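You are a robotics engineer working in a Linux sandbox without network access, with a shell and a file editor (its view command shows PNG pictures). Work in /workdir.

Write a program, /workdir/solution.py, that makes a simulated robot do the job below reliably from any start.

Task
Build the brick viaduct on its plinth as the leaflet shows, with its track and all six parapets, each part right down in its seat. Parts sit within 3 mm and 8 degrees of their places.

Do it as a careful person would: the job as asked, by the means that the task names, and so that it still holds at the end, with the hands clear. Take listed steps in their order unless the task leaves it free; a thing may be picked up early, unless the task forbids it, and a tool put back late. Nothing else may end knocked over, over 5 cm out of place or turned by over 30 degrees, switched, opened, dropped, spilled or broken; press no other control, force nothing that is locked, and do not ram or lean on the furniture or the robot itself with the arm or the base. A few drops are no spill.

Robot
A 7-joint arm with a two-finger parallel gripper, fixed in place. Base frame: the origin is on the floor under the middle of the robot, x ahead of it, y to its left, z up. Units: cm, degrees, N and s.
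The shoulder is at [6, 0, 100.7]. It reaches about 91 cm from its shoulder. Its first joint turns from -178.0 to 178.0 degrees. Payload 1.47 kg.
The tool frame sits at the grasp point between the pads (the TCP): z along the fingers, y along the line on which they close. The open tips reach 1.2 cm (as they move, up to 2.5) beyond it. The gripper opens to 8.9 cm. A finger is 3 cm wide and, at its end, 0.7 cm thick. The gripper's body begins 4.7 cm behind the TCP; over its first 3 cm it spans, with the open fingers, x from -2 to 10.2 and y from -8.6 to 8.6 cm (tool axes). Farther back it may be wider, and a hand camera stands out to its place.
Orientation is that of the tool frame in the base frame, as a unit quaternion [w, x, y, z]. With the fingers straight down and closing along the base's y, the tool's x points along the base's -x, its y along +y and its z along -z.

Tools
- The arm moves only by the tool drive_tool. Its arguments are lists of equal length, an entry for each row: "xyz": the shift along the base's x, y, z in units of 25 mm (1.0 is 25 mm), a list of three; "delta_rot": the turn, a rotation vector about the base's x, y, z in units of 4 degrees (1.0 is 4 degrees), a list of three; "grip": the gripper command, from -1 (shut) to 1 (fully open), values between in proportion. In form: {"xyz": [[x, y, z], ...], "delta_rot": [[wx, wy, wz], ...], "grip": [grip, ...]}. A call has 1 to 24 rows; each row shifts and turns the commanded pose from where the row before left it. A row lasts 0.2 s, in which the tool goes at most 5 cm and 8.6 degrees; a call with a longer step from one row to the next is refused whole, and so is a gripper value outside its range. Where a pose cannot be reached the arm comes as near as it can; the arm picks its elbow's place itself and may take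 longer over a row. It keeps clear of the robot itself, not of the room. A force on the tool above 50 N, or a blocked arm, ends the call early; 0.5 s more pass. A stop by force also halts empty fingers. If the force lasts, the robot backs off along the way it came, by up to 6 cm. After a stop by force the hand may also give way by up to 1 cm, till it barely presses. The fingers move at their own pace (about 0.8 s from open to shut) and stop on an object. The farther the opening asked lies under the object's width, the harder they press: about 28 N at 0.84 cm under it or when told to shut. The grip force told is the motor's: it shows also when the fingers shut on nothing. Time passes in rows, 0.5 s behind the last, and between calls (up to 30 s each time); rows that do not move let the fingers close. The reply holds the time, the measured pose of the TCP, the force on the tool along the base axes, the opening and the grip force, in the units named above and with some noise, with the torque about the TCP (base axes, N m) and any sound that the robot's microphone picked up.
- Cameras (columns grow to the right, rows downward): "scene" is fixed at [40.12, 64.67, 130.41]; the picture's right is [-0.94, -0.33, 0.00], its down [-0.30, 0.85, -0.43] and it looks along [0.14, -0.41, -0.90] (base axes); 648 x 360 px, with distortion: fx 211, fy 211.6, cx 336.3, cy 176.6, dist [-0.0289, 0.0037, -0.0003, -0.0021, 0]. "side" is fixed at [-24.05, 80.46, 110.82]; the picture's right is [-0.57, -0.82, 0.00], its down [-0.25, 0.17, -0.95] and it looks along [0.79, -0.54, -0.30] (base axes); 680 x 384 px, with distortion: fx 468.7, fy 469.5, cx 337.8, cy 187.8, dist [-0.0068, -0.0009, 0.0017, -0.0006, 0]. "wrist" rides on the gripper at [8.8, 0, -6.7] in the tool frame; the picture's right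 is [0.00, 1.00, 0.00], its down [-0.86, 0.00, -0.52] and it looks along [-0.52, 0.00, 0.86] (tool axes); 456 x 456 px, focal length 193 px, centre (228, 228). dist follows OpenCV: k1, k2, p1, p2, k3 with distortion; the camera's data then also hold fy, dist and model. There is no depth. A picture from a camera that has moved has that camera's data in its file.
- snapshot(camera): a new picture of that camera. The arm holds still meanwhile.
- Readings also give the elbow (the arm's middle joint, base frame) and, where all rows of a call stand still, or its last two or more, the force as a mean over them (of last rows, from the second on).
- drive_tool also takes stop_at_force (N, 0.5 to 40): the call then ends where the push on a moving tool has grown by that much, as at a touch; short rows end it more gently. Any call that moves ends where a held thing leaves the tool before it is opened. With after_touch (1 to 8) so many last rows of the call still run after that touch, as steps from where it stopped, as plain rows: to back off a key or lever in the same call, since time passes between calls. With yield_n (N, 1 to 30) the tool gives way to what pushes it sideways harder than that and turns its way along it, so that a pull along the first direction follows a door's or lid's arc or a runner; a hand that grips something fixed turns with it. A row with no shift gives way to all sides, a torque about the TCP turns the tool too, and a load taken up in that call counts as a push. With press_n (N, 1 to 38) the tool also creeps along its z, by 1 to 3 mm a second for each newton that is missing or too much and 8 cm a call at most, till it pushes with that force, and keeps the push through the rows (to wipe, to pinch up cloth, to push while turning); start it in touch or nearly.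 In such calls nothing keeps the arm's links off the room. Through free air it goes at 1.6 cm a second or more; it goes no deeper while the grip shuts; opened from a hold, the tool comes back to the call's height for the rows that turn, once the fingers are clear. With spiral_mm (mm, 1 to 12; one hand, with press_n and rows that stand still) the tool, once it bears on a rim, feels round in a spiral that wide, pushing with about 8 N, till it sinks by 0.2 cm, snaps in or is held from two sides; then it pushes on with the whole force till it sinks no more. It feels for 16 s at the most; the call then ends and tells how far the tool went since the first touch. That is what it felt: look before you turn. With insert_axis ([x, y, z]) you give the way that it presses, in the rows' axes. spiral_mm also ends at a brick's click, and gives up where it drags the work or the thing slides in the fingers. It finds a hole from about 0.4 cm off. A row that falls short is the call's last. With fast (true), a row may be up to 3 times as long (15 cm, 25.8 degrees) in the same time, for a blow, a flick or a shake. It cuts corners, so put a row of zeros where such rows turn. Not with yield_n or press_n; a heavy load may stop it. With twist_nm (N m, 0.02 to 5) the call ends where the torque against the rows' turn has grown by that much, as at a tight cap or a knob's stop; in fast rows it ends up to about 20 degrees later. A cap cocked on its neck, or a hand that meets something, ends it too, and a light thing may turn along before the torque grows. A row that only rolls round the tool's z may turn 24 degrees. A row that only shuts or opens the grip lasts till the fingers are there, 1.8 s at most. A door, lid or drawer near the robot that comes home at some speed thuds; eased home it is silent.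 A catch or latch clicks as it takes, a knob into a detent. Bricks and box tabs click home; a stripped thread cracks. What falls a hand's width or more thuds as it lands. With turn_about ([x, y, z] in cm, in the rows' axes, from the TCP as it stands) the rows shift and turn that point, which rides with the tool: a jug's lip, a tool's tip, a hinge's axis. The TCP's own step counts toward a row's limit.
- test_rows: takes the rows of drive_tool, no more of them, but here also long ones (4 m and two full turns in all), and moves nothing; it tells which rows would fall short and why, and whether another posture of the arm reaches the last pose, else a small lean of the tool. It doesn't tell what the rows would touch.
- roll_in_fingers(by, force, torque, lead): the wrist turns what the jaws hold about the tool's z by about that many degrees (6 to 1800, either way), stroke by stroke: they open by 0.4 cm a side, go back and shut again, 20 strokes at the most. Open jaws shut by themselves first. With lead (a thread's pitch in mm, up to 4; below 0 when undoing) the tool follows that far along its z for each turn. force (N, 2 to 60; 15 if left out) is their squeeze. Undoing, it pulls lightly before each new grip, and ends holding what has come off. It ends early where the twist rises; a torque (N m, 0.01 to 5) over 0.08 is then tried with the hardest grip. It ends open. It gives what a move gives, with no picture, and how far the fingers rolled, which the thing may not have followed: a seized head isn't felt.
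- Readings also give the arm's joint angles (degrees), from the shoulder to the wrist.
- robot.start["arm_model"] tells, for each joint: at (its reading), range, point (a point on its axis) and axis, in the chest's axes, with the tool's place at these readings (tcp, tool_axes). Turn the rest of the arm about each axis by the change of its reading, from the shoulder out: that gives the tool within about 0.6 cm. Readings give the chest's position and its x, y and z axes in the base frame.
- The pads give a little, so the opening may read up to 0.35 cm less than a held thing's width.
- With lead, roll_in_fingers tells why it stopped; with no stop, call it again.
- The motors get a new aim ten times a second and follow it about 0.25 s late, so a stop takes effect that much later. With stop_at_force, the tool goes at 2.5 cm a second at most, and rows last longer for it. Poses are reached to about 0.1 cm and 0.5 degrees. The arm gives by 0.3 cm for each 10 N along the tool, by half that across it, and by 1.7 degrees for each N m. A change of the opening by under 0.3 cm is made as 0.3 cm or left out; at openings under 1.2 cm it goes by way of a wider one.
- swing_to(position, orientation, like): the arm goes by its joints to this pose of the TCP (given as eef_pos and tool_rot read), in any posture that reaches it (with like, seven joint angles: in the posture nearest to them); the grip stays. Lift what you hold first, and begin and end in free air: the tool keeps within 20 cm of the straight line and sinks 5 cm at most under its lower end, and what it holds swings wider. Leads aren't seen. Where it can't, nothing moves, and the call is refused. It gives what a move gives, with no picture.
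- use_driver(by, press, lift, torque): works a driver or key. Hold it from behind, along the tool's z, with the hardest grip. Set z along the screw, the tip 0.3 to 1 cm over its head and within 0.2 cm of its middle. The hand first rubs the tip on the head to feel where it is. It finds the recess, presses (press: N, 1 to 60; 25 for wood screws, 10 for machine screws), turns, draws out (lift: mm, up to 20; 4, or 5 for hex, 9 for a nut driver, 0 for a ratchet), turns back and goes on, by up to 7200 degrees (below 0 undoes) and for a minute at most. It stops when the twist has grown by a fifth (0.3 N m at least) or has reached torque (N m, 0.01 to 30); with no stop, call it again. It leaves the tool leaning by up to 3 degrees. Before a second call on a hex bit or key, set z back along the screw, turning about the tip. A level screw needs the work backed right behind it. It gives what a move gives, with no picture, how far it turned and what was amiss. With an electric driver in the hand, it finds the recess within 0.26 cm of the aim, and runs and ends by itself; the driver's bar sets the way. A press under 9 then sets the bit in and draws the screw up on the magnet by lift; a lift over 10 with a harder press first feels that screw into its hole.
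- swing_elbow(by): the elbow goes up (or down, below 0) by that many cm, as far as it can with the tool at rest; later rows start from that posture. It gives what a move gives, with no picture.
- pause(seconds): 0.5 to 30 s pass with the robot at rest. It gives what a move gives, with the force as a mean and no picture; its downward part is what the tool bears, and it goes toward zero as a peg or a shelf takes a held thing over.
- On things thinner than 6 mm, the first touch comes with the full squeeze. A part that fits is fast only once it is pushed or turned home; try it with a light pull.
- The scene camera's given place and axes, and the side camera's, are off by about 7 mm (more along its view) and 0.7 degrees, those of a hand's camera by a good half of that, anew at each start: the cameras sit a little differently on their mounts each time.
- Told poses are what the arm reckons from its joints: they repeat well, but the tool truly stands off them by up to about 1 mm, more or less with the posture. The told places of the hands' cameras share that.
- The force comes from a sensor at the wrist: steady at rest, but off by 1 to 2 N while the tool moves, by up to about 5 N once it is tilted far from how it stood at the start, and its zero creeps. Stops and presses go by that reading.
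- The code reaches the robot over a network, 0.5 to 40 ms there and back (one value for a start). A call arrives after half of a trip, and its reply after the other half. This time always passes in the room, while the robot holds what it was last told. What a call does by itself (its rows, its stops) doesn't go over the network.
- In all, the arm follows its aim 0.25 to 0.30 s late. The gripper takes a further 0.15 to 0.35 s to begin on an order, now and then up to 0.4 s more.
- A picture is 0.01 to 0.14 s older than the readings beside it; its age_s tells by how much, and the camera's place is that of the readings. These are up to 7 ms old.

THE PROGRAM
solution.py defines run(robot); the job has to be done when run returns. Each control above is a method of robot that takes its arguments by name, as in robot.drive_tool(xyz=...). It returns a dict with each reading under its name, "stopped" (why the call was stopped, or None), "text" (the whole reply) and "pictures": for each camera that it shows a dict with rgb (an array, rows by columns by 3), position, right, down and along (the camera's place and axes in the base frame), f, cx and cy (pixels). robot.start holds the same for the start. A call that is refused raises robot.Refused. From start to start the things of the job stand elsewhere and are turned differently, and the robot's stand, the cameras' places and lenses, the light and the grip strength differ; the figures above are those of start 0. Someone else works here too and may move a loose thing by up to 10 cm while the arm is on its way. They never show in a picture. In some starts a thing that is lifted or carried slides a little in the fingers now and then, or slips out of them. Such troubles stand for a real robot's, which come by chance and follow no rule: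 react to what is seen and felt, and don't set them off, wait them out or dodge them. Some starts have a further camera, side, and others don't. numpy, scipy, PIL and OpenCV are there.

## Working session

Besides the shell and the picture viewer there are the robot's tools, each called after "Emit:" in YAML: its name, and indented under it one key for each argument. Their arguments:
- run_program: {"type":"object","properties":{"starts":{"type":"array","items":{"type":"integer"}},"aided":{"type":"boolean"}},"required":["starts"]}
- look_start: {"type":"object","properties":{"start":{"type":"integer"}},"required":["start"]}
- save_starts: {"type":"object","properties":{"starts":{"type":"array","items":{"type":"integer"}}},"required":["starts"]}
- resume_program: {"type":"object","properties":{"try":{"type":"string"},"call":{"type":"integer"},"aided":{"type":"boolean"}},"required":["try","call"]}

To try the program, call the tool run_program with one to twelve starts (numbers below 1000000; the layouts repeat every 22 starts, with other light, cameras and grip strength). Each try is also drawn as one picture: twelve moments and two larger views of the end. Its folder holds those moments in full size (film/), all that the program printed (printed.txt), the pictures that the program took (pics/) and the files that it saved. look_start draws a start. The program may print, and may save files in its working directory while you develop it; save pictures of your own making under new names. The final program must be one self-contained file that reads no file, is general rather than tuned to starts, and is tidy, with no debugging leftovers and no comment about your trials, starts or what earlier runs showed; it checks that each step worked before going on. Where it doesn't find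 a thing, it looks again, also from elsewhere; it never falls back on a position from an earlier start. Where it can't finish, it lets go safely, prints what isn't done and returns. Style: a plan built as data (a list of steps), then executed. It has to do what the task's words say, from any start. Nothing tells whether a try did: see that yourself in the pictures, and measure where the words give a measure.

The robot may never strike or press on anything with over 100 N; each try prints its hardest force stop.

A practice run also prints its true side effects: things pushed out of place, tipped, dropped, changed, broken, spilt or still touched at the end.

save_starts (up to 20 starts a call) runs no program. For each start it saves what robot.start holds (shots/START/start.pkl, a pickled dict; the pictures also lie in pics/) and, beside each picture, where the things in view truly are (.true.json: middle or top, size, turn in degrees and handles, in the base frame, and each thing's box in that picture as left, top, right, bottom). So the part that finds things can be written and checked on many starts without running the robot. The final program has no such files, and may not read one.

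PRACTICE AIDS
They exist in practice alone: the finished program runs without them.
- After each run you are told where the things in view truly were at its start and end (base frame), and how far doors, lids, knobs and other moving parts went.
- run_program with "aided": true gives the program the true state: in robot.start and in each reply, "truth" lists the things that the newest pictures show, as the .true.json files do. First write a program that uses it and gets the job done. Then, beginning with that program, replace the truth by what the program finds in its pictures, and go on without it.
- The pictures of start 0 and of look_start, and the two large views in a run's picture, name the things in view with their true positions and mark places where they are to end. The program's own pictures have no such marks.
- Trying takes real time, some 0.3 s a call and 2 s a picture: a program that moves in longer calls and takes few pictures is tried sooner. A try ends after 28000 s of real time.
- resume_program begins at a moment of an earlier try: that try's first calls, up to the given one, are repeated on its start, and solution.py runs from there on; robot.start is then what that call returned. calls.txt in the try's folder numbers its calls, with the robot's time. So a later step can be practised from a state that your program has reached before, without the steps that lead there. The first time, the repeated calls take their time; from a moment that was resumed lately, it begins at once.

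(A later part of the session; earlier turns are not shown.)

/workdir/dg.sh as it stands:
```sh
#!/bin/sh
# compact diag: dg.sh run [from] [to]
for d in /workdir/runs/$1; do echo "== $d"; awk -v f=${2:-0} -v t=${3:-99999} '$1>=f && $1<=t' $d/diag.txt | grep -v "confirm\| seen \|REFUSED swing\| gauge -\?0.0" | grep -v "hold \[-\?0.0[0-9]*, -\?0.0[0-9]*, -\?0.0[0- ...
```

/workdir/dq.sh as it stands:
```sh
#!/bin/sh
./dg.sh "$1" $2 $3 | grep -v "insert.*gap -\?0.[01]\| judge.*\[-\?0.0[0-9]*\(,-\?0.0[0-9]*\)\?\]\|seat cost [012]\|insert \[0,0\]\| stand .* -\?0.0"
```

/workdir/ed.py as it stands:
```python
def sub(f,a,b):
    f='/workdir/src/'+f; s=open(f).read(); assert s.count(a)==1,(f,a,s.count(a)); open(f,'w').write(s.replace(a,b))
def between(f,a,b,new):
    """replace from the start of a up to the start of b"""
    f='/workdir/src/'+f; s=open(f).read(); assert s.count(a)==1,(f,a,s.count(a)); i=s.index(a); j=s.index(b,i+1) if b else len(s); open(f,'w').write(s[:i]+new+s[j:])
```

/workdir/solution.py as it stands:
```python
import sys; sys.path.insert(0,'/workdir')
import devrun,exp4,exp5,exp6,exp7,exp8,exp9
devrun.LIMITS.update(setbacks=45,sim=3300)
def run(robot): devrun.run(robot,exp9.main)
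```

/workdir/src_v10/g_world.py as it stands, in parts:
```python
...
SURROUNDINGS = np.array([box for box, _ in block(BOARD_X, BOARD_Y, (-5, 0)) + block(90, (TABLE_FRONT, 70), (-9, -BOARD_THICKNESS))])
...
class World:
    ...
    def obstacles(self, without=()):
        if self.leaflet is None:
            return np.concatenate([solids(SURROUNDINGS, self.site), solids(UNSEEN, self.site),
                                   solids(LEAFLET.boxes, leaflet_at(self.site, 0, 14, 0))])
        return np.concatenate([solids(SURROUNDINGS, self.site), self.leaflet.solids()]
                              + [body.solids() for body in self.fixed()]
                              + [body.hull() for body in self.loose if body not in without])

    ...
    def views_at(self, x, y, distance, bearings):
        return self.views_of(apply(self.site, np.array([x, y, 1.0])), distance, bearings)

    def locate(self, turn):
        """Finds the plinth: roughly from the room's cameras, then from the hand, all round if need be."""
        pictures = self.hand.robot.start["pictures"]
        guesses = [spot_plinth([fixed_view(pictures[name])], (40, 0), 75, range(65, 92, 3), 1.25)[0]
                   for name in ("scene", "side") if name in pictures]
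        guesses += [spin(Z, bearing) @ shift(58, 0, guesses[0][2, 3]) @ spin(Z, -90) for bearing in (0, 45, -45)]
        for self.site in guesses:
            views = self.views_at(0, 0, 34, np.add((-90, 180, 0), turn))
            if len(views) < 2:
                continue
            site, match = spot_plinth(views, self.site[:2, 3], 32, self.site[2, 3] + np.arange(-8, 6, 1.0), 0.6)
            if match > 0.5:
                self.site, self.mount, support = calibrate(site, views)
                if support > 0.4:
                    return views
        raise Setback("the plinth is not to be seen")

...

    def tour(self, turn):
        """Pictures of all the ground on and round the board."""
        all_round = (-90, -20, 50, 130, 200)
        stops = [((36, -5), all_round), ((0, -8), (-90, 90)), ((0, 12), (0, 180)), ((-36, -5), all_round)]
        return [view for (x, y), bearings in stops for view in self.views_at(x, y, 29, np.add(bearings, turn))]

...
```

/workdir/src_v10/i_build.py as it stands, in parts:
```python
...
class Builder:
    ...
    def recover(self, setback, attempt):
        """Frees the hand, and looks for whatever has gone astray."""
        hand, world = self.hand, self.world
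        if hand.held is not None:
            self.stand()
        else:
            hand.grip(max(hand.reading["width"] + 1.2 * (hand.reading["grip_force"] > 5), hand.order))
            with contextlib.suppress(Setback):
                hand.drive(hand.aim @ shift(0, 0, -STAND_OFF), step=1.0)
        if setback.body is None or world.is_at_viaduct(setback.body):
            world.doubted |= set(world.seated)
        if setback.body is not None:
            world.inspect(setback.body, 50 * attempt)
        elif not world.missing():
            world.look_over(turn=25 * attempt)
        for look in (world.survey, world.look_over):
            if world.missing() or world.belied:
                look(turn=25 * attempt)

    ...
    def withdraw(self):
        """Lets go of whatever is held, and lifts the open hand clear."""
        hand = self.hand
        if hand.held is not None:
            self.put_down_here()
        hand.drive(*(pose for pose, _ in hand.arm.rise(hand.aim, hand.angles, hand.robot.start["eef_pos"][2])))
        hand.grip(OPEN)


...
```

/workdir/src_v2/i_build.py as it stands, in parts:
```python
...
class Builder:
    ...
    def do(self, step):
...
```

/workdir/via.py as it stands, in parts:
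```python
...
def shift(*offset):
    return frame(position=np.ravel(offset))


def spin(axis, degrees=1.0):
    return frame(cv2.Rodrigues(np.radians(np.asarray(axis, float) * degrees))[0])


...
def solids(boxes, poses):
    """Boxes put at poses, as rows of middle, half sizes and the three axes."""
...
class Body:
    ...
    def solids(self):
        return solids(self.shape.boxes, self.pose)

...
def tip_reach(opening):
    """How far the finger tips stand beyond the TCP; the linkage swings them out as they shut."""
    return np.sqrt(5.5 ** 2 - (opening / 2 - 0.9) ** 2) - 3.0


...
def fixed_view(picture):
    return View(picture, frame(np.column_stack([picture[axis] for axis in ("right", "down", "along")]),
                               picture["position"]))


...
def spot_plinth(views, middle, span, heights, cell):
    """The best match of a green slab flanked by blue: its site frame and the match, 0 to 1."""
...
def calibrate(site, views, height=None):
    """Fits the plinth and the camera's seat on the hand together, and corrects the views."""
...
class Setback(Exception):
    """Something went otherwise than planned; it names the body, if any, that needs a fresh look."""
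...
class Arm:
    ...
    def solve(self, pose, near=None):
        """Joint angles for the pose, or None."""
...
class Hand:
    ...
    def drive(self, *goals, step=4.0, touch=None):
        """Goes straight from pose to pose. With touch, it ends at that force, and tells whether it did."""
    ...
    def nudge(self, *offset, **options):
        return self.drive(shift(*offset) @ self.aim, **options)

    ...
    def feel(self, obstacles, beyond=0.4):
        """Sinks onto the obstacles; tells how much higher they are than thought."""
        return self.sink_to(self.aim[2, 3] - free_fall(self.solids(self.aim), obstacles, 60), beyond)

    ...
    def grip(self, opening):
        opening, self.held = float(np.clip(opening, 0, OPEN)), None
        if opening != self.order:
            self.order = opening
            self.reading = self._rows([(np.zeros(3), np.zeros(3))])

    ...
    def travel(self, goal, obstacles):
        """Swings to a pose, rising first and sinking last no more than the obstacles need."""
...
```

```bash
cd /workdir && python - <<'E'
from ed import *
between('g_world.py','    def locate(self','    def tour(','''    def close_in(self, guess, turn):
        """Pictures of the plinth, first from well above a guess that may be too low; none if it is not there."""
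        views, self.site = [], shift(0, 0, 9) @ guess
        for heights in (np.arange(-18, 5), np.arange(0, 6)):
            views += self.views_at(0, 0, 34, np.add((-90, 180, 0), turn))
            if len(views) < 2:
                return []
            self.site, match = spot_plinth(views, self.site[:2, 3], 32, self.site[2, 3] + heights, 0.6)
            if match < 0.5:
                return []
        return views

    def locate(self, turn):
        """Finds the plinth: roughly from the room's cameras, then from the hand, all round if need be."""
        pictures = self.hand.robot.start["pictures"]
        guesses = [spot_plinth([fixed_view(pictures[name])], (40, 0), 75, range(65, 92, 3), 1.25)[0]
                   for name in ("scene", "side") if name in pictures]
        guesses += [spin(Z, bearing) @ shift(58, 0, guesses[0][2, 3]) @ spin(Z, -90) for bearing in (0, 45, -45)]
        for guess in guesses:
            if views := self.close_in(guess, turn):
                site, mount, support = calibrate(self.site, views)
                if support > 0.4 and np.linalg.norm((mount - CAMERA_MOUNT)[:3, 3]) < 2.2:
                    self.site, self.mount = site, mount
                    return views
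        raise Setback("the plinth is not to be seen")

    def feel_board(self):
        """Touches the board with the shut fingers, which tells its height better than pictures do."""
        self.hand.grip(0)
        above = self.site @ shift(3, -9.5, 5 + tip_reach(0)) @ spin(Z, -90) @ spin(X, 180)
        self.hand.travel(above if self.hand.arm.solve(above) is not None else above @ spin(Z, 90), self.obstacles())
        rise = self.hand.feel(solids(SURROUNDINGS, self.site), beyond=0.8)
        self.hand.nudge(0, 0, 3)
        if not abs(rise) < 0.7:
            raise Setback("the board is not where it seemed to be")
        return self.site[2, 3] + rise

''')
sub('i_build.py','''        hand.drive(*(pose for pose, _ in hand.arm.rise(hand.aim, hand.angles, hand.robot.start["eef_pos"][2])))
''','''        with contextlib.suppress(Setback):
            hand.drive(*(pose for pose, _ in hand.arm.rise(hand.aim, hand.angles, hand.robot.start["eef_pos"][2])))
''')
E
for s in 350 357 358 360; do ./dq.sh 038_start$s | grep -v "hold \[\|MISSING\|insert \[\|gauge" | tail -42 | cut -c1-110; done
```

```text
== /workdir/runs/038_start350
 200 336 P arc(43.2,10.86,1.20 y120 t0) arc(27.00,0.50,2.40 y-150 t0) cost 4.8 w4.4 o6.2 t25>25 sq0
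 352 566 P tra(-8.4,-15.45,1.08 y-0 t0) seat cost 3.2 w2.5 o4.3 t0>0 sq1
 420 671 DROP far far middle parapet 1.7
 420 671 !! a parapet has left the fingers
 472 754 DROP far far right parapet 1.5
 472 754 !! a parapet has left the fingers
 525 837 DROP far near left parapet 7.0
 525 837 !! a parapet has left the fingers
 541 860 P par(-10.3,4.73,3.05 y14 t0) drag [-13.0,3.5] t18
 566 906 P par(0.0,4.04,3.05 y-3 t0) drag [-27.0,-0.0] t18
 604 975 P par(-11.3,6.49,0.29 y-1 t90) drag [-6.5,3.7] t10
 643 1053 P par(-11.2,6.34,0.29 y-1 t90) drag [-6.5,3.7] t10
 684 1127 P par(-11.1,6.11,0.29 y-0 t90) drag [0.0,4.5] t10
 725 1200 P par(-11.2,6.14,0.29 y0 t90) drag [0.0,3.0] t10
 752 1252 P par(-11.2,6.10,0.29 y-0 t90) None
 752 1252 !! the parapet can be neither grasped nor pushed
 769 1283 P par(10.8,3.95,3.05 y9 t0) drag [-37.5,-0.0] t18
 850 1422 P par(-2.3,7.79,0.29 y23 t90) par(-36.00,-4.50,4.39 y-0 t90) cost 9.2 w1.7 o3.5 t32>58 sq1
 884 1484 P par(-36.0,-4.46,4.39 y-150 t90) seat cost 6.4 w0.6 o2.4 t58>32 sq1
 970 1587 !! the near left parapet does not go into its seat
1080 1758 P par(8.8,7.41,0.29 y11 t90) drag [-3.9,2.2] t18
1108 1810 P par(6.1,9.10,0.29 y11 t90) par(-33.00,0.50,4.39 y30 t90) cost 9.5 w1.7 o2.4 t20>70 sq1
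1123 1838 STOP the held thing left the tool; the commanded pose is now the measured one
1123 1838 !! the parapet has left the fingers
1149 1882 P par(-7.9,14.27,-0.91 y-1 t90) drag [-25.5,-0.0] t10
1192 1951 P par(-29.9,15.00,-0.91 y-1 t90) par(-36.00,-4.50,4.39 y30 t90) cost 7.9 w1.7 o3.5 t20>70 sq1
1226 2010 P par(-35.9,-4.41,4.39 y-50 t90) seat cost 6.4 w0.6 o2.4 t58>32 sq1
1279 2098 P par(-11.3,6.11,0.29 y0 t90) drag [4.2,4.2] t10
1321 2185 P par(-11.2,6.12,0.29 y0 t90) drag [7.8,4.5] t10
1362 2264 P par(-11.2,6.11,0.29 y0 t90) drag [34.5,-0.0] t10
1409 2348 P par(16.2,7.42,0.29 y148 t90) par(-36.00,-4.50,4.39 y-180 t90) cost 8.9 w1.7 o3.5 t32>58 sq1
1441 2409 P par(-36.0,-4.69,4.39 y-33 t90) par(-36.00,-4.50,4.39 y-108 t90) cost 11.2 w0.6 o2.4 t0>0 sq1
1467 2449 P par(-36.0,-4.36,4.39 y-98 t90) seat cost 6.9 w0.6 o2.4 t58>32 sq1
1517 2524 !! the viaduct is built
== /workdir/runs/038_start357
 102 203 STOP the held thing left the tool; the commanded pose is now the measured one
 102 203 !! the pier has left the fingers
 160 294 P pie(-24.7,8.33,1.00 y-159 t90) pie(-33.00,5.50,5.45 y60 t0) cost 4.4 w4.9 o6.7 t20>70 sq1
 276 464 P arc(46.7,-7.47,1.20 y106 t0) arc(-33.00,5.50,2.40 y90 t0) cost 4.1 w4.3 o6.1 t25>25 sq0
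 475 766 DROP far far left parapet 1.2
 475 766 !! a parapet has left the fingers
 573 922 DROP far far right parapet 3.0
 573 922 !! a parapet has left the fingers
 633 1018 STOP the held thing left the tool; the commanded pose is now the measured one
 633 1018 !! the parapet has left the fingers
 717 1145 P par(-7.8,3.90,2.49 y-1 t90) drag [-12.0,-0.0] t27
 718 1150 !! a pose is out of reach
 773 1228 P par(-7.8,3.90,2.49 y-1 t90) drag [-19.5,-0.0] t26
 816 1323 P par(-16.1,4.15,2.49 y30 t90) par(-33.00,0.50,4.39 y-120 t90) cost 5.9 w1.7 o3.5 t46>44 sq1
 847 1381 P par(-33.1,0.54,4.39 y78 t90) seat cost 6.4 w0.6 o2.4 t58>32 sq1
 888 1448 P par(7.9,9.50,0.29 y8 t90) par(-33.00,0.50,0.29 y113 t90) cost 20.0 w1.7 o2.4 t0>0 sq1
 920 1514 P par(-33.0,0.50,0.29 y113 t90) par(-33.00,0.50,4.39 y90 t90) cost 8.0 w1.7 o3.5 t20>70 sq1
 951 1553 P par(-33.1,0.53,4.39 y-13 t90) seat cost 6.9 w0.6 o2.4 t58>32 sq1
 989 1617 P par(31.4,4.30,0.14 y49 t87) drag [-5.2,-3.0] t10
1008 1650 P par(26.5,1.42,0.29 y49 t90) par(-33.00,0.50,0.29 y94 t90) cost 19.0 w1.7 o3.5 t0>0 sq1
1038 1708 P par(-33.0,0.48,0.29 y93 t90) par(-36.00,-4.50,4.39 y60 t90) cost 8.3 w1.7 o3.5 t32>58 sq1
1052 1729 STOP stopped in row 1: the held thing left the tool; the commanded pose is now the measured one
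1052 1729 !! the parapet has left the fingers
1062 1746 P par(-35.8,-4.44,4.39 y172 t90) seat cost 6.4 w0.6 o2.4 t58>32 sq1
1075 1777 DROP far near middle parapet 7.5
1075 1777 !! a parapet has left the fingers
1149 1892 P par(0.1,10.20,0.29 y26 t90) par(-33.00,0.50,4.39 y90 t90) cost 8.0 w1.7 o3.5 t20>70 sq1
1181 1942 P par(-33.0,0.55,4.39 y-36 t90) seat cost 6.9 w0.6 o2.4 t58>32 sq1
1209 1992 P par(40.8,1.21,0.85 y145 t0) par(-33.00,0.50,0.85 y-90 t0) cost 5.8 w1.1 o2.9 t25>25 sq0
1281 2102 !! the viaduct is built
 866 1419 P par(-33.0,-14.47,0.29 y-55 t90) par(-36.00,-9.50,4.39 y30 t90) cost 7.9 w1.7 o3.5 t20>70 sq1
 898 1468 P par(-36.0,-9.45,4.39 y121 t90) par(-33.00,-14.50,4.39 y16 t90) cost 11.4 w0.6 o2.4 t0>0 sq1
 924 1513 P par(-33.0,-14.53,4.39 y151 t90) seat cost 6.4 w0.6 o2.4 t58>32 sq1
 950 1556 P par(-11.0,3.72,3.05 y4 t0) drag [4.3,1.2] t18
 950 1556 !! there is no free way
 971 1596 P par(-11.0,3.72,3.05 y4 t0) drag [4.3,1.2] t18
1067 1772 P par(-9.7,8.15,0.28 y155 t90) par(-33.00,-14.50,0.29 y140 t90) cost 20.7 w1.7 o3.5 t10>10 sq1
1099 1832 P par(-33.0,-14.42,0.29 y-70 t90) par(-36.00,-9.50,4.39 y-150 t90) cost 7.8 w1.7 o3.5 t20>70 sq1
1133 1881 P par(-35.9,-9.46,4.39 y121 t90) seat cost 6.4 w0.6 o2.4 t58>32 sq1
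1147 1906 DROP far near right parapet 6.2
1147 1906 !! a parapet has left the fingers
1164 1926 P par(9.9,4.00,3.05 y4 t0) drag [-4.3,1.2] t18
1189 1986 P par(9.0,3.67,3.05 y3 t0) None
1189 1986 !! the parapet can be neither grasped nor pushed
1206 2033 P par(9.0,3.66,3.05 y3 t0) None
1206 2033 !! the parapet can be neither grasped nor pushed
1219 2064 P par(9.1,3.69,3.05 y3 t0) None
1219 2064 !! the parapet can be neither grasped nor pushed
1220 2081 !! there is no free way
1238 2106 P par(9.1,3.69,3.05 y3 t0) None
1238 2106 !! the parapet can be neither grasped nor pushed
1251 2137 P par(9.0,3.69,3.05 y3 t0) None
1251 2137 !! the parapet can be neither grasped nor pushed
1264 2177 P par(9.1,3.69,3.05 y3 t0) None
1264 2177 !! the parapet can be neither grasped nor pushed
1280 2213 P par(9.0,3.70,3.05 y3 t0) drag [-2.6,1.5] t15
1362 2361 P par(8.6,4.66,2.49 y3 t90) drag [18.0,0.0] t33
1388 2417 P par(18.6,5.08,0.85 y145 t0) seat cost 4.1 w0.6 o2.4 t20>20 sq1
1416 2459 rub 0.43
1422 2470 rub 0.45
1426 2477 judge par(8.9,-1.99,13.60 y-180 t0) 0 [0.47,0.45] e[0.02,-0.03,-0.41] t180
1426 2477 !! the near right parapet is not right in its seat
1437 2489 P par(8.9,-1.92,14.07 y-180 t6) par(-33.00,-14.50,0.85 y-60 t0) cost 2.0 w0.6 o2.4 t6>0 sq1
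1454 2518 stand par(-32.9,-14.46,-0.03 y-30 t0) -0.88
1541 2650 rub 0.45
1547 2662 rub 0.44
1551 2670 judge par(9.0,-2.28,13.60 y-0 t0) 0 [0.43,0.43] e[0.15,0.04,-0.41] t180
1551 2670 !! the near right parapet is not right in its seat
1562 2688 P par(8.9,-2.37,13.93 y0 t179) par(-33.00,-14.50,4.39 y-120 t90) cost 5.3 w0.6 o1.8 t32>58 sq1
1579 2717 stand par(-33.0,-14.47,4.25 y152 t90) -0.14
1644 2825 P par(-33.0,-14.60,4.39 y99 t90) seat cost 6.4 w0.6 o2.4 t58>32 sq1
1717 2931 !! the viaduct is built
 436 717 P tra(-42.0,5.53,0.38 y1 t0) seat cost 3.0 w2.5 o4.3 t0>0 sq1
 476 781 DROP far far left parapet 1.3
 476 781 !! a parapet has left the fingers
 571 939 P par(35.6,9.18,0.85 y174 t0) seat cost 3.4 w0.6 o2.4 t20>20 sq1
 582 960 DROP far near left parapet 5.7
 582 960 !! a parapet has left the fingers
 598 984 P par(-7.8,3.61,3.05 y-4 t0) drag [-18.8,5.0] t18
 629 1049 P par(-9.0,1.75,13.61 y1 t77) par(-33.00,0.50,4.39 y60 t90) cost 9.5 w1.7 o3.5 t34>58 sq1
 637 1064 !! the fingers missed the parapet
 648 1082 P par(-9.0,1.44,13.72 y6 t77) par(-36.00,5.50,4.39 y90 t90) cost 9.5 w1.7 o3.5 t25>70 sq1
 709 1175 P par(-36.0,5.49,4.39 y-42 t90) seat cost 6.8 w0.6 o2.4 t58>32 sq1
 750 1241 P par(-7.9,3.22,2.40 y4 t88) drag [-18.8,5.0] t27
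 792 1315 P par(-8.0,3.22,2.49 y4 t90) drag [-20.3,5.4] t32
 833 1399 P par(-8.0,3.20,2.49 y4 t90) drag [0.0,3.0] t27
 859 1462 P par(-8.0,3.20,2.49 y4 t90) drag [1.1,1.1] t38
 884 1506 P par(-7.1,4.20,2.49 y4 t90) drag [-19.5,0.0] t27
 917 1563 P par(-12.2,3.65,2.49 y5 t90) drag [-15.0,0.0] t38
 956 1625 P par(-12.2,3.62,2.49 y5 t90) drag [-14.5,3.9] t27
 990 1682 P par(-12.2,3.65,2.49 y5 t90) drag [-3.7,6.5] t48
1016 1729 P par(-12.2,3.66,2.49 y5 t90) drag [-3.7,6.5] t47
1049 1784 P par(-12.2,3.66,2.40 y5 t101) drag [-10.4,6.0] t33
1082 1839 P par(-12.5,3.79,2.49 y5 t90) drag [3.8,6.5] t47
1107 1881 P par(-12.4,3.75,2.49 y5 t90) drag [3.8,6.5] t43
1129 1924 P par(-11.6,5.53,0.85 y1 t0) drag [-15.0,0.0] t10
1151 1968 P par(-15.6,5.96,0.85 y7 t0) par(-36.00,5.50,0.85 y90 t0) cost 7.4 w0.6 o2.4 t44>44 sq1
1218 2068 P par(-9.0,7.07,0.84 y2 t175) drag [-1.5,2.6] t18
1239 2104 P par(-9.1,8.26,0.29 y2 t90) drag [3.9,2.2] t10
1263 2140 P par(-5.6,10.28,0.29 y1 t90) par(-36.00,5.50,4.39 y90 t90) cost 7.9 w1.7 o3.5 t20>70 sq1
1296 2191 P par(-35.9,5.55,4.39 y73 t90) seat cost 7.1 w0.6 o2.4 t70>20 sq1
1297 2196 !! a pose is out of reach
1367 2297 P par(-35.9,5.55,4.39 y73 t90) seat cost 9.6 w0.6 o2.4 t70>20 sq1
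1368 2301 !! a pose is out of reach
1435 2407 !! a pose is out of reach
1505 2515 P par(-35.9,5.55,4.39 y73 t90) par(-36.00,5.50,0.85 y120 t0) cost 9.4 w0.6 o2.4 t58>32 sq1
1524 2550 stand par(-36.0,5.53,0.96 y90 t0) 0.11
1560 2604 P par(46.4,-5.51,-0.35 y103 t0) par(-36.00,5.50,0.85 y120 t0) cost 3.3 w0.8 o2.6 t15>15 sq0
1578 2636 stand par(-36.0,5.52,0.29 y90 t0) -0.56
1599 2670 DROP far near right parapet 7.7
1599 2670 !! a parapet has left the fingers
1686 2811 P par(9.2,8.94,0.29 y165 t90) par(-36.00,5.50,4.39 y60 t90) cost 9.1 w1.7 o3.5 t44>46 sq1
1720 2872 P par(-36.0,5.61,4.39 y-75 t90) seat cost 6.4 w0.6 o2.4 t58>32 sq1
1765 2943 !! the viaduct is built
```

```bash
cd /workdir && ./dq.sh 038_start362 | grep -v "MISSING\|gauge" | cut -c1-120 | sed -n 1,75p
```

```text
== /workdir/runs/038_start362
 271 460 DROP far right deck 6.6
 271 460 !! a deck has left the fingers
 304 518 P dec(11.3,8.99,0.61 y9 t0) drag [4.5,-0.0] t0
 324 553 P dec(15.7,8.98,0.60 y9 t0) dec(-33.00,-4.50,0.60 y90 t0) cost 5.4 w7.1 o8.9 t0>0 sq0
 334 567 hold [-4.35,0.64,2.72] [14.5,-29.8,-11.0] [0.62,0.48,0.53,0.45,0.64,0.66,0.29] 
 342 585 stand dec(-33.0,-4.50,1.05 y90 t0) 0.45
 427 708 insert [1,0] gap 0.85 seat [0.05,0.09]
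 456 755 DROP far far left parapet 1.2
 456 755 !! a parapet has left the fingers
 527 877 DROP far far middle parapet 1.3
 527 877 !! a parapet has left the fingers
 681 1125 insert [1,0] gap 1.65 seat [0.02,0.1]
 685 1128 insert [2,0] gap 1.62 seat [0.02,0.12]
 689 1132 insert [3,0] gap 1.6 seat [0.01,0.14]
 693 1135 insert [4,0] gap 1.57 seat [0.02,0.09]
 698 1140 insert [5,0] gap 0.35 seat [0.02,0.14]
 703 1146 insert [5,1] gap 0.33 seat [0.04,0.08]
 708 1151 insert [5,2] gap 0.33 seat [0.05,0.08]
 713 1157 insert [5,3] gap 0.34 seat [0.04,0.08]
 718 1163 insert [5,4] gap 0.31 seat [0.03,0.13]
 722 1166 insert [5,5] gap 1.53 seat [0.02,0.11]
 727 1172 insert [5,6] gap 0.29 seat [0.0,0.13]
 732 1178 insert [5,7] gap 0.35 seat [0.02,0.09]
 737 1184 insert [5,8] gap 0.33 seat [0.01,0.14]
 742 1189 insert [5,9] gap 0.32 seat [0.03,0.11]
 747 1195 insert [5,10] gap 0.3 seat [0.02,0.09]
 751 1199 insert [5,11] gap 1.52 seat [0.0,0.1]
 756 1204 insert [5,12] gap 0.29 seat [-0.01,0.15]
 761 1210 insert [5,13] gap 0.28 seat [0.01,0.07]
 766 1216 insert [5,14] gap 0.32 seat [0.0,0.11]
 767 1217 !! the near middle parapet does not go into its seat
 777 1231 stand par(-36.0,-9.46,0.70 y120 t0) -0.15
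 863 1368 insert [0,1] gap 0.45 seat [0.0,0.06]
 868 1373 insert [0,2] gap 0.42 seat [-0.01,0.06]
 873 1379 insert [0,3] gap 0.42 seat [0.04,0.07]
 878 1384 insert [0,4] gap 0.46 seat [0.04,0.05]
 880 1385 hold [0.03,-0.07,-0.06] [0.0,6.8,-0.2] [0.71,0.59,0.62,0.77,0.68,0.87] e[-0.18,-0.11,0.1] t179
 883 1389 insert [0,5] gap 0.86 seat [-0.01,0.06]
 888 1394 insert [0,6] gap 0.87 seat [0.0,0.07]
 893 1399 insert [0,7] gap 0.87 seat [-0.01,0.06]
 898 1403 insert [0,8] gap 0.86 seat [-0.01,0.07]
 903 1408 insert [0,9] gap 0.86 seat [-0.0,0.08]
 908 1413 insert [0,10] gap 0.86 seat [-0.01,0.07]
 913 1417 insert [0,11] gap 0.85 seat [-0.01,0.11]
 918 1422 insert [0,12] gap 0.88 seat [-0.03,0.09]
 923 1427 insert [0,13] gap 0.87 seat [0.01,0.07]
 928 1431 insert [0,14] gap 0.86 seat [0.01,0.12]
 929 1432 !! the near middle parapet does not go into its seat
 939 1446 stand par(-35.9,-9.48,1.25 y90 t0) 0.4
1033 1592 insert [0,1] gap 0.4 seat [-0.0,0.07]
1038 1598 insert [0,2] gap 0.4 seat [-0.02,0.1]
1043 1603 insert [0,3] gap 0.43 seat [-0.01,0.07]
1048 1609 insert [0,4] gap 0.42 seat [-0.01,0.09]
1053 1614 insert [0,5] gap 0.41 seat [-0.01,0.09]
1058 1620 insert [0,6] gap 0.41 seat [-0.0,0.09]
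1063 1625 insert [0,7] gap 0.43 seat [-0.01,0.08]
1068 1630 insert [0,8] gap 0.39 seat [-0.01,0.06]
1073 1636 insert [0,9] gap 0.4 seat [-0.01,0.08]
1078 1642 insert [0,10] gap 0.43 seat [-0.01,0.08]
1083 1647 insert [0,11] gap 0.43 seat [-0.01,0.08]
1088 1652 insert [0,12] gap 0.43 seat [-0.0,0.08]
1093 1658 insert [0,13] gap 0.41 seat [-0.01,0.06]
1098 1663 insert [0,14] gap 0.42 seat [-0.0,0.15]
1099 1664 !! the near middle parapet does not go into its seat
1188 1804 sight [-0.15,-0.01,-0.0] 0.42 e[-0.09,-0.11,0.1] t180
1204 1824 insert [0,1] gap 0.42 seat [-0.01,0.08]
1209 1830 insert [0,2] gap 0.4 seat [-0.01,0.09]
1214 1836 insert [0,3] gap 0.41 seat [-0.0,0.06]
1216 1837 hold [0.1,0.05,0.02] [-0.1,-0.2,0.1] [0.74,0.5,0.67,0.6,0.57,0.7] e[-0.19,0.07,0.05] t180
1219 1841 insert [0,4] gap 0.41 seat [-0.01,0.07]
1224 1847 insert [0,5] gap 0.43 seat [-0.01,0.08]
1229 1852 insert [0,6] gap 0.4 seat [-0.0,0.06]
1234 1858 insert [0,7] gap 0.38 seat [-0.02,0.06]
1239 1864 insert [0,8] gap 0.39 seat [-0.01,0.06]
```

```bash
cd /workdir && ls && wc -l src/*.py && cat mkdev.sh mkfinal.sh mk.sh
```

```text
__pycache__
baseline_030.py
big.py
cal.pkl
col.pkl
dev.py
devrun.py
dg.sh
dq.sh
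ed.py
exp1.py
exp2.py
exp3.py
exp4.py
exp5.py
exp6.py
exp7.py
exp8.py
exp9.py
kin.py
lay.py
m
m1.py
m2.py
m3.py
mc
mc.py
mc1.txt
mc2.txt
mc3.txt
meas.py
mk.sh
mkdev.sh
mkfinal.sh
mont.py
mq.py
n
o1.txt
o2.txt
ov.py
pics
prof
q1.py
q10.py
q11.py
q12.py
q13.py
q14.py
q15.py
q16.py
q17.py
q18.py
q19.py
q2.py
q20.py
q21.py
q22.py
q23.py
q24.py
q25.py
q26.py
q27.py
q28.py
q29.py
q3.py
q30.py
q31.py
q32.py
q33.py
q34.py
q35.py
q4.py
q5.py
q6.py
q7.py
q8.py
q9.py
reg.py
rr.py
runs
sh.py
shots
solution.py
src
src_v1
src_v10
src_v2
src_v3
src_v4
src_v5
src_v6
src_v7
src_v8
src_v9
start0
t1.py
t10.py
t11.py
t12.py
t13.py
t14.py
t2.py
t3.py
t4.py
t5.py
t6.py
t7.py
t8.py
t9.py
tr.py
v
via.py
   133 src/a_geom.py
   169 src/b_kit.py
    36 src/c_hand.py
   242 src/d_view.py
   347 src/e_find.py
   268 src/f_arm.py
   205 src/g_world.py
   567 src/h_plan.py
   444 src/i_build.py
  2411 total
# mkdev.sh [setbacks sim [exp-call]]
sh /workdir/mk.sh; cat > /workdir/solution.py <<F
import sys; sys.path.insert(0,'/workdir')
import devrun,exp4,exp5,exp6,exp7,exp8,exp9
devrun.LIMITS.update(setbacks=${1:-30},sim=${2:-3500})
def run(robot): devrun.run(robot,${3:-None})
F
sh /workdir/mk.sh; grep -v "if DEBUG:\|^DEBUG=None" /workdir/via.py > /workdir/solution.py; python -m py_compile /workdir/solution.py; grep -c DEBUG /workdir/solution.py; wc -l /workdir/solution.py
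cat /workdir/src/[a-z]_*.py > /workdir/via.py
```

```bash
cd /workdir && cat src/a_geom.py src/b_kit.py src/c_hand.py
```

```text
"""Builds the brick viaduct: finds each part, turns it upright if need be, seats it, checks it.

Lengths are in cm. A pose is a 4x4 matrix in the base frame. The "site" is the frame of the kit's
board: its origin lies on the board under the plinth's middle, x runs along the viaduct, y away
from the robot and z up. A part's frame has its origin in the middle of its foot.
"""
import contextlib
import functools
import itertools
from collections import Counter, namedtuple

import cv2
import numpy as np
from scipy.spatial.transform import Rotation

cv2.setNumThreads(1)
RANDOM = np.random.default_rng(0)

# ------------------------------------------------------------------------------------ geometry

X, Y, Z = np.eye(3)
CORNERS = np.array(list(itertools.product((0, 1), repeat=3)))


def frame(rotation=np.eye(3), position=(0, 0, 0)):
    pose = np.eye(4)
    pose[:3, :3], pose[:3, 3] = rotation, position
    return pose


def shift(*offset):
    return frame(position=np.ravel(offset))


def spin(axis, degrees=1.0):
    return frame(cv2.Rodrigues(np.radians(np.asarray(axis, float) * degrees))[0])


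def invert(pose):
    return frame(pose[:3, :3].T, -pose[:3, 3] @ pose[:3, :3])


def apply(pose, points):
    return points @ pose[:3, :3].T + pose[:3, 3]


def about(point, motion):
    """The motion, carried out about a point instead of the origin."""
    return shift(point) @ motion @ shift(-np.asarray(point))


def unit(vector):
    return vector / (np.linalg.norm(vector, axis=-1, keepdims=True) + 1e-12)


def turn_between(start, end):
    """The rotation vector, in degrees, that takes one pose's orientation to the other's."""
    return np.degrees(Rotation.from_matrix(end[:3, :3] @ start[:3, :3].T).as_rotvec())


def tilt_of(direction):
    return np.degrees(np.arccos(np.clip(direction[2], -1, 1)))


def aligning(source, target):
    """The least turn that takes one direction to another."""
    axis = np.cross(source, target)
    return spin(unit(axis), np.degrees(np.arctan2(np.linalg.norm(axis), source @ target)))


def box_corners(boxes):
    return boxes[..., :1, :] + CORNERS * (boxes[..., 1:, :] - boxes[..., :1, :])


def within(boxes, points):
    return ((points[:, None] > boxes[:, 0]) & (points[:, None] < boxes[:, 1])).all(2)


def hidden(boxes, points, eye):
    """Which of the points the boxes hide from the eye."""
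    ray = eye - points
    ray[np.abs(ray) < 1e-9] = 1e-9
    enter, leave = 0.0, 1.0
    for axis in range(3):
        low, high = ((boxes[:, side, axis, None] - points[:, axis]) / ray[:, axis] for side in (0, 1))
        enter = np.maximum(enter, np.minimum(low, high))
        leave = np.minimum(leave, np.maximum(low, high))
    return (leave > enter).any(0)


def solids(boxes, poses):
    """Boxes put at poses, as rows of middle, half sizes and the three axes."""
    poses = np.reshape(poses, (-1, 4, 4))
    rows = np.empty((len(poses), len(boxes), 5, 3))
    rows[:, :, 0] = np.einsum("pij,bj->pbi", poses[:, :3, :3], boxes.mean(1)) + poses[:, None, :3, 3]
    rows[:, :, 1] = (boxes[:, 1] - boxes[:, 0]) / 2
    rows[:, :, 2:] = poses[:, None, :3, :3].transpose(0, 1, 3, 2)
    return rows.reshape(-1, 5, 3)


def clearance(these, those, enough=3.0):
    """The least gap between two sets of solids, by separating axes; below zero they overlap."""
    def bounds(rows, margin):
        extent = np.einsum("na,nai->in", rows[:, 1], np.abs(rows[:, 2:])) + margin
        return np.ascontiguousarray([rows[:, 0].T - extent, rows[:, 0].T + extent])

    def gap_along(axes):
        gap = np.abs(axes @ (a[:, 0] - b[:, 0])[..., None])
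        for rows in (a, b):
            gap -= np.abs(axes @ rows[:, 2:].transpose(0, 2, 1)) @ rows[:, 1, :, None]
        return gap[..., 0]

    (low, high), (other_low, other_high) = bounds(these, enough)[..., None], bounds(those, 0)[:, :, None]
    i, j = np.nonzero(((low < other_high) & (high > other_low)).all(0))
    a, b = these[i], those[j]
    gaps = gap_along(np.concatenate([a[:, 2:], b[:, 2:]], 1)).max(1)
    a, b, gaps = (rows[gaps < enough] for rows in (a, b, gaps))
    if not len(gaps):
        return enough
    crossed = np.cross(a[:, 2:, None], b[:, None, 2:]).reshape(-1, 9, 3)
    skew = np.where(np.linalg.norm(crossed, axis=2) > 1e-3, gap_along(unit(crossed)), -np.inf)
    return min(enough, np.maximum(gaps, skew.max(1)).min())


def free_fall(these, those, limit):
    """How far the first solids can sink before they meet the others, up to about the limit."""
    these, fall = these.copy(), 0.0
    while fall < limit and (gap := clearance(these, those)) > 0.003:
        these[:, 0, 2] -= gap
        fall += gap
    return fall


# ------------------------------------------------------------------------------------- the kit

BOARD, GRAVEL, BRICK, STONE, TABLE, WOOD, GRASS = range(7)
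BOARD_THICKNESS = 1.2
BOARD_X, BOARD_Y = (-43.0, 43.0), (-20.5, 11.5)
TABLE_FRONT = -25.0


def block(x, y, z, material=BRICK):
    """One box; a single number stands for a span from minus to plus that much."""
    spans = [sorted(span) if np.ndim(span) else (-span, span) for span in (x, y, z)]
    return [(np.transpose(spans), material)]


def pair(x, y, z, material=BRICK):
    """A box and its mirror image across y = 0."""
    return block(x, y, z, material) + block(x, np.negative(y), z, material)


def holed(length, width, z, holes, material):
    """A slab with holes, each given as (x of its middle, half length, half width)."""
    blocks, start = [], -length
    for middle, half, wide in holes:
        blocks += block((start, middle - half), width, z, material)
        blocks += pair((middle - half, middle + half), (wide, width), z, material)
        start = middle + half
    return blocks + block((start, length), width, z, material)


class Shape:
    """A union of boxes, with sample points along its edges and on its skin."""

    def __init__(self, blocks, step=0.4):
        self.boxes = np.array([box for box, _ in blocks], float)
        self.materials = np.array([material for _, material in blocks])
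        self.hull = np.array([self.boxes[:, 0].min(0), self.boxes[:, 1].max(0)])
        self.middle, self.size = self.hull.mean(0), self.hull[1] - self.hull[0]
        self.corners, self.face = box_corners(self.boxes).reshape(-1, 3), self.size.prod() / self.size.min()
        self.step, self.edges = step, self._edge_samples(step)
        self.skin, self.fine_skin = self._skin_samples(600), self._skin_samples(6000)

    def material_at(self, points):
        hits = within(self.boxes, points)
        return np.where(hits.any(1), self.materials[hits.argmax(1)], -1)

    def _edge_samples(self, step):
        """Rows of point, direction and the way out of the body."""
        rows = []
        for (low, high), axis in itertools.product(self.boxes, range(3)):
            along, first, second = np.roll(np.eye(3), -axis, 0)
            count = max(1, round((high - low)[axis] / step))
            share = (np.arange(count)[:, None] + 0.5) / count * along
            points = low + (high - low) * np.vstack([share + c for c in CORNERS if not c[axis]])
            quarters = np.array([first + second, first - second, -first - second, second - first])
            around = np.array([self.material_at(points + 0.004 * q) for q in quarters]).T
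            filled = (around >= 0).sum(1)
            seam = (filled == 2) & (np.where(around >= 0, around, GRASS).min(1) < around.max(1))
            out = unit((around < 0) @ quarters)
            rows.append(np.stack([points, 0 * points + along, out], 1)[(filled % 2 == 1) | seam])
        rows = np.concatenate(rows)
        return rows[np.unique(rows[:, :2].round(2).reshape(-1, 6), axis=0, return_index=True)[1]]

    def _skin_samples(self, tries):
        """Points, normals, materials, and the area that each point stands for."""
        sizes = self.boxes[:, 1] - self.boxes[:, 0]
        areas = (sizes.prod(1, keepdims=True) / sizes).ravel()
        box, axis = np.divmod(np.searchsorted(np.cumsum(areas), (np.arange(tries) + 0.5) / tries * areas.sum()), 3)
        share = (np.arange(tries)[:, None] * (0.8191725, 0.6710436, 0.5497005) + 0.5) % 1
        side = np.arange(tries) % 2
        share[np.arange(tries), axis] = side
        points, normals = self.boxes[box, 0] + share * sizes[box], np.eye(3)[axis] * (2 * side[:, None] - 1)
        outer = self.material_at(points + 0.004 * normals) < 0
        return points[outer], normals[outer], self.materials[box][outer], 2 * areas.sum() / tries


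def arch_shape(length=4.14, width=2.0, radius=3.62):
    steps = radius * np.sin(np.radians(np.linspace(0, 65, 7)))
    blocks = holed(length, width, (4.35, 4.8), [(0, 2.0, 1.18)], BRICK) + block(length, width, (steps[-1], 4.35))
    for low, high in zip(steps, steps[1:]):
        for side in (-1, 1):
            blocks += block((side * np.sqrt(radius ** 2 - low ** 2), side * length), width, (low, high))
    shape = Shape(blocks)
    x, y, z = shape.edges[:, 0].T
    stepped = (z > 0.01) & (z < 4.0) & (np.abs(x) < length - 0.01)
    vault = [[(radius * np.cos(a), side * width, radius * np.sin(a)), (-np.sin(a), 0, np.cos(a)),
              unit(np.array([-np.cos(a), side, -np.sin(a)]))]
             for a in np.linspace(0.1, np.pi - 0.1, 26) for side in (-1, 1)]
    shape.edges = np.concatenate([shape.edges[~stepped], vault])
    return shape


SHAPES = {
    "abutment": Shape(
        block(2.0, 2.45, (0, 6.15)) + block((-2.0, 1.15), 2.45, (6.15, 10.9))
        + pair((1.15, 2.0), (2.1, 2.45), (6.15, 10.9)) + block((-2.0, 0.85), 2.45, (10.9, 11.5), STONE)
        + block((-2.0, 0.85), 1.25, (11.5, 12.0), GRAVEL) + pair((-2.0, 0.85), (0.44, 0.56), (12.0, 12.27), GRAVEL)
        + pair((-2.0, 0.85), (2.0, 2.6), (11.5, 12.88))
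        + pair((-2.0, 0.85), (2.0, 2.6), (12.88, 12.9), STONE), 0.5),
    "pier": Shape(
        block(1.0, 2.45, (0, 6.15)) + pair(1.0, (2.08, 2.45), (6.15, 10.9)) + block(0.25, 2.08, (6.15, 10.9)), 0.5),
    "arch": arch_shape(),
    "deck": Shape(
        block(1.95, 1.1, (0, 0.4), STONE) + block(4.46, 2.8, (0.4, 0.8), STONE)
        + block(4.46, 1.3, (0.8, 0.95), STONE)
        + pair(4.46, (1.3, 2.03), (0.8, 1.2), STONE) + pair(4.46, (2.57, 2.8), (0.8, 1.2), STONE)
        + pair((4.0, 4.46), (2.03, 2.57), (0.8, 1.2), STONE) + pair((-4.0, -4.46), (2.03, 2.57), (0.8, 1.2), STONE)),
    "track": Shape(block(6.73, 1.25, (0, 0.57), GRAVEL) + pair(6.73, (0.44, 0.56), (0.57, 0.76), GRAVEL)),
    "parapet": Shape(
        block(4.0, 0.25, (0, 0.4)) + block(4.39, 0.29, (0.4, 1.68)) + block(4.39, 0.29, (1.68, 1.7), STONE), 0.3),
}

SOCKETS = [(-14.5, 2.02, 2.46), (-4.5, 1.02, 2.46), (4.5, 1.02, 2.46), (14.5, 2.02, 2.46)]
LAWN = Shape(holed(17.8, 5.0, (1.4, 2.2), SOCKETS, GRASS), 0.6)
PLINTH = Shape(holed(17.8, 5.0, (1.4, 2.2), SOCKETS, GRASS) + block(18.0, 5.2, (0, 1.4)), 0.6)
RACK = Shape(holed(10.8, 0.8, (0, 0.7), [(-5.9, 4.05, 0.3), (5.9, 4.05, 0.3)], WOOD))
STAND = Shape(block(0.4, 1.8, (0, 0.7), WOOD))
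BOARD_TILES = Shape([tile for xs in itertools.pairwise(np.linspace(*BOARD_X, 9))
                     for ys in itertools.pairwise(np.linspace(*BOARD_Y, 4))
                     for tile in block(xs, ys, (-0.01, 0), BOARD)], 5)
LEAFLET = Shape(block(22, (0, 12), (0, 34)), 5)


class Body:
    """A shape at a pose."""

    def __init__(self, shape, pose, kind=None):
        self.shape, self.pose, self.kind = shape, pose, kind

    def at(self, pose):
        return Body(self.shape, pose, self.kind)

    @property
    def middle(self):
        return apply(self.pose, self.shape.middle)

    @property
    def bottom(self):
        return apply(self.pose, self.shape.corners)[:, 2].min()

    def hull(self):
        return solids(self.shape.hull[None], self.pose)

    def solids(self):
        return solids(self.shape.boxes, self.pose)

    def ways_round(self):
        """The poses in which a part looks and fits the same."""
        return [self] if self.kind == "abutment" else [self, self.at(self.pose @ spin(Z, 180))]

    def distance(self, other):
        """How far the same corner of two poses lies apart at most."""
        corners = box_corners(self.shape.hull)
        return np.linalg.norm(apply(self.pose, corners) - apply(other.pose, corners), axis=1).max()

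    def offset(self, other):
        """The distance to the other pose, whichever way round that fits better."""
        return min(map(self.distance, other.ways_round()))


def part(kind, pose):
    return Body(SHAPES[kind], pose, kind)


def fixtures(site):
    """What is fast to the board: the parapet racks, the track stands and the plinth."""
    return ([Body(RACK, site @ shift(31.5, y, 0)) for y in (-9, -13, -17)]
            + [Body(STAND, site @ shift(x, -15.5, 0)) for x in (-12.5, -4.5, 4.5, 12.5)] + [Body(PLINTH, site)])


# ------------------------------------------------------------------------------------ the hand

OPEN = 8.89
CAMERA_MOUNT = frame(np.array([(0, 1, 0), (-0.8557, 0, -0.5174), (-0.5174, 0, 0.8557)]).T, (8.66, 0, -6.76))


def tip_reach(opening):
    """How far the finger tips stand beyond the TCP; the linkage swings them out as they shut."""
    return np.sqrt(5.5 ** 2 - (opening / 2 - 0.9) ** 2) - 3.0


def finger_boxes(opening, shut=None):
    """The fingers and their links, or the room they sweep between two openings."""
    shut = opening if shut is None else shut
    inner, outer, tip, root = shut / 2, opening / 2, tip_reach(shut), tip_reach(opening)
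    knuckle = 5.6 + 0.49 * opening - 0.0125 * opening ** 2
    blocks = (pair(1.5, (inner, outer + 0.78), (root - 1.0, tip))
              + pair(1.5, (inner, outer + 1.15), (root - 3.0, tip - 1.0))
              + pair(1.6, (inner, outer + 2.6), (root - 4.4, root - 3.0))
              + pair(1.6, (0, outer + 3.7), (root - 5.4, root - 4.4))
              + pair(1.2, (0, knuckle), (-8.6, root - 5.4)))
    return np.array([box for box, _ in blocks])


PALM_BOXES = np.array([box for box, _ in
                       block(2.6, 5.3, (-7.7, -4.7)) + block(3.9, 5.4, (-15, -7.7))
                       + block((0, 10.3), 1.6, (-5.8, -4.7)) + block((0, 11.3), 1.6, (-12.5, -5.8))
                       + block((-5.6, 0), 2.2, (-12.7, -8.1))
                       + block(4.8, 6.5, (-30, -15))])


@functools.cache
def hand_boxes(opening, shut=None):
    return np.concatenate([finger_boxes(opening, shut), PALM_BOXES])
```

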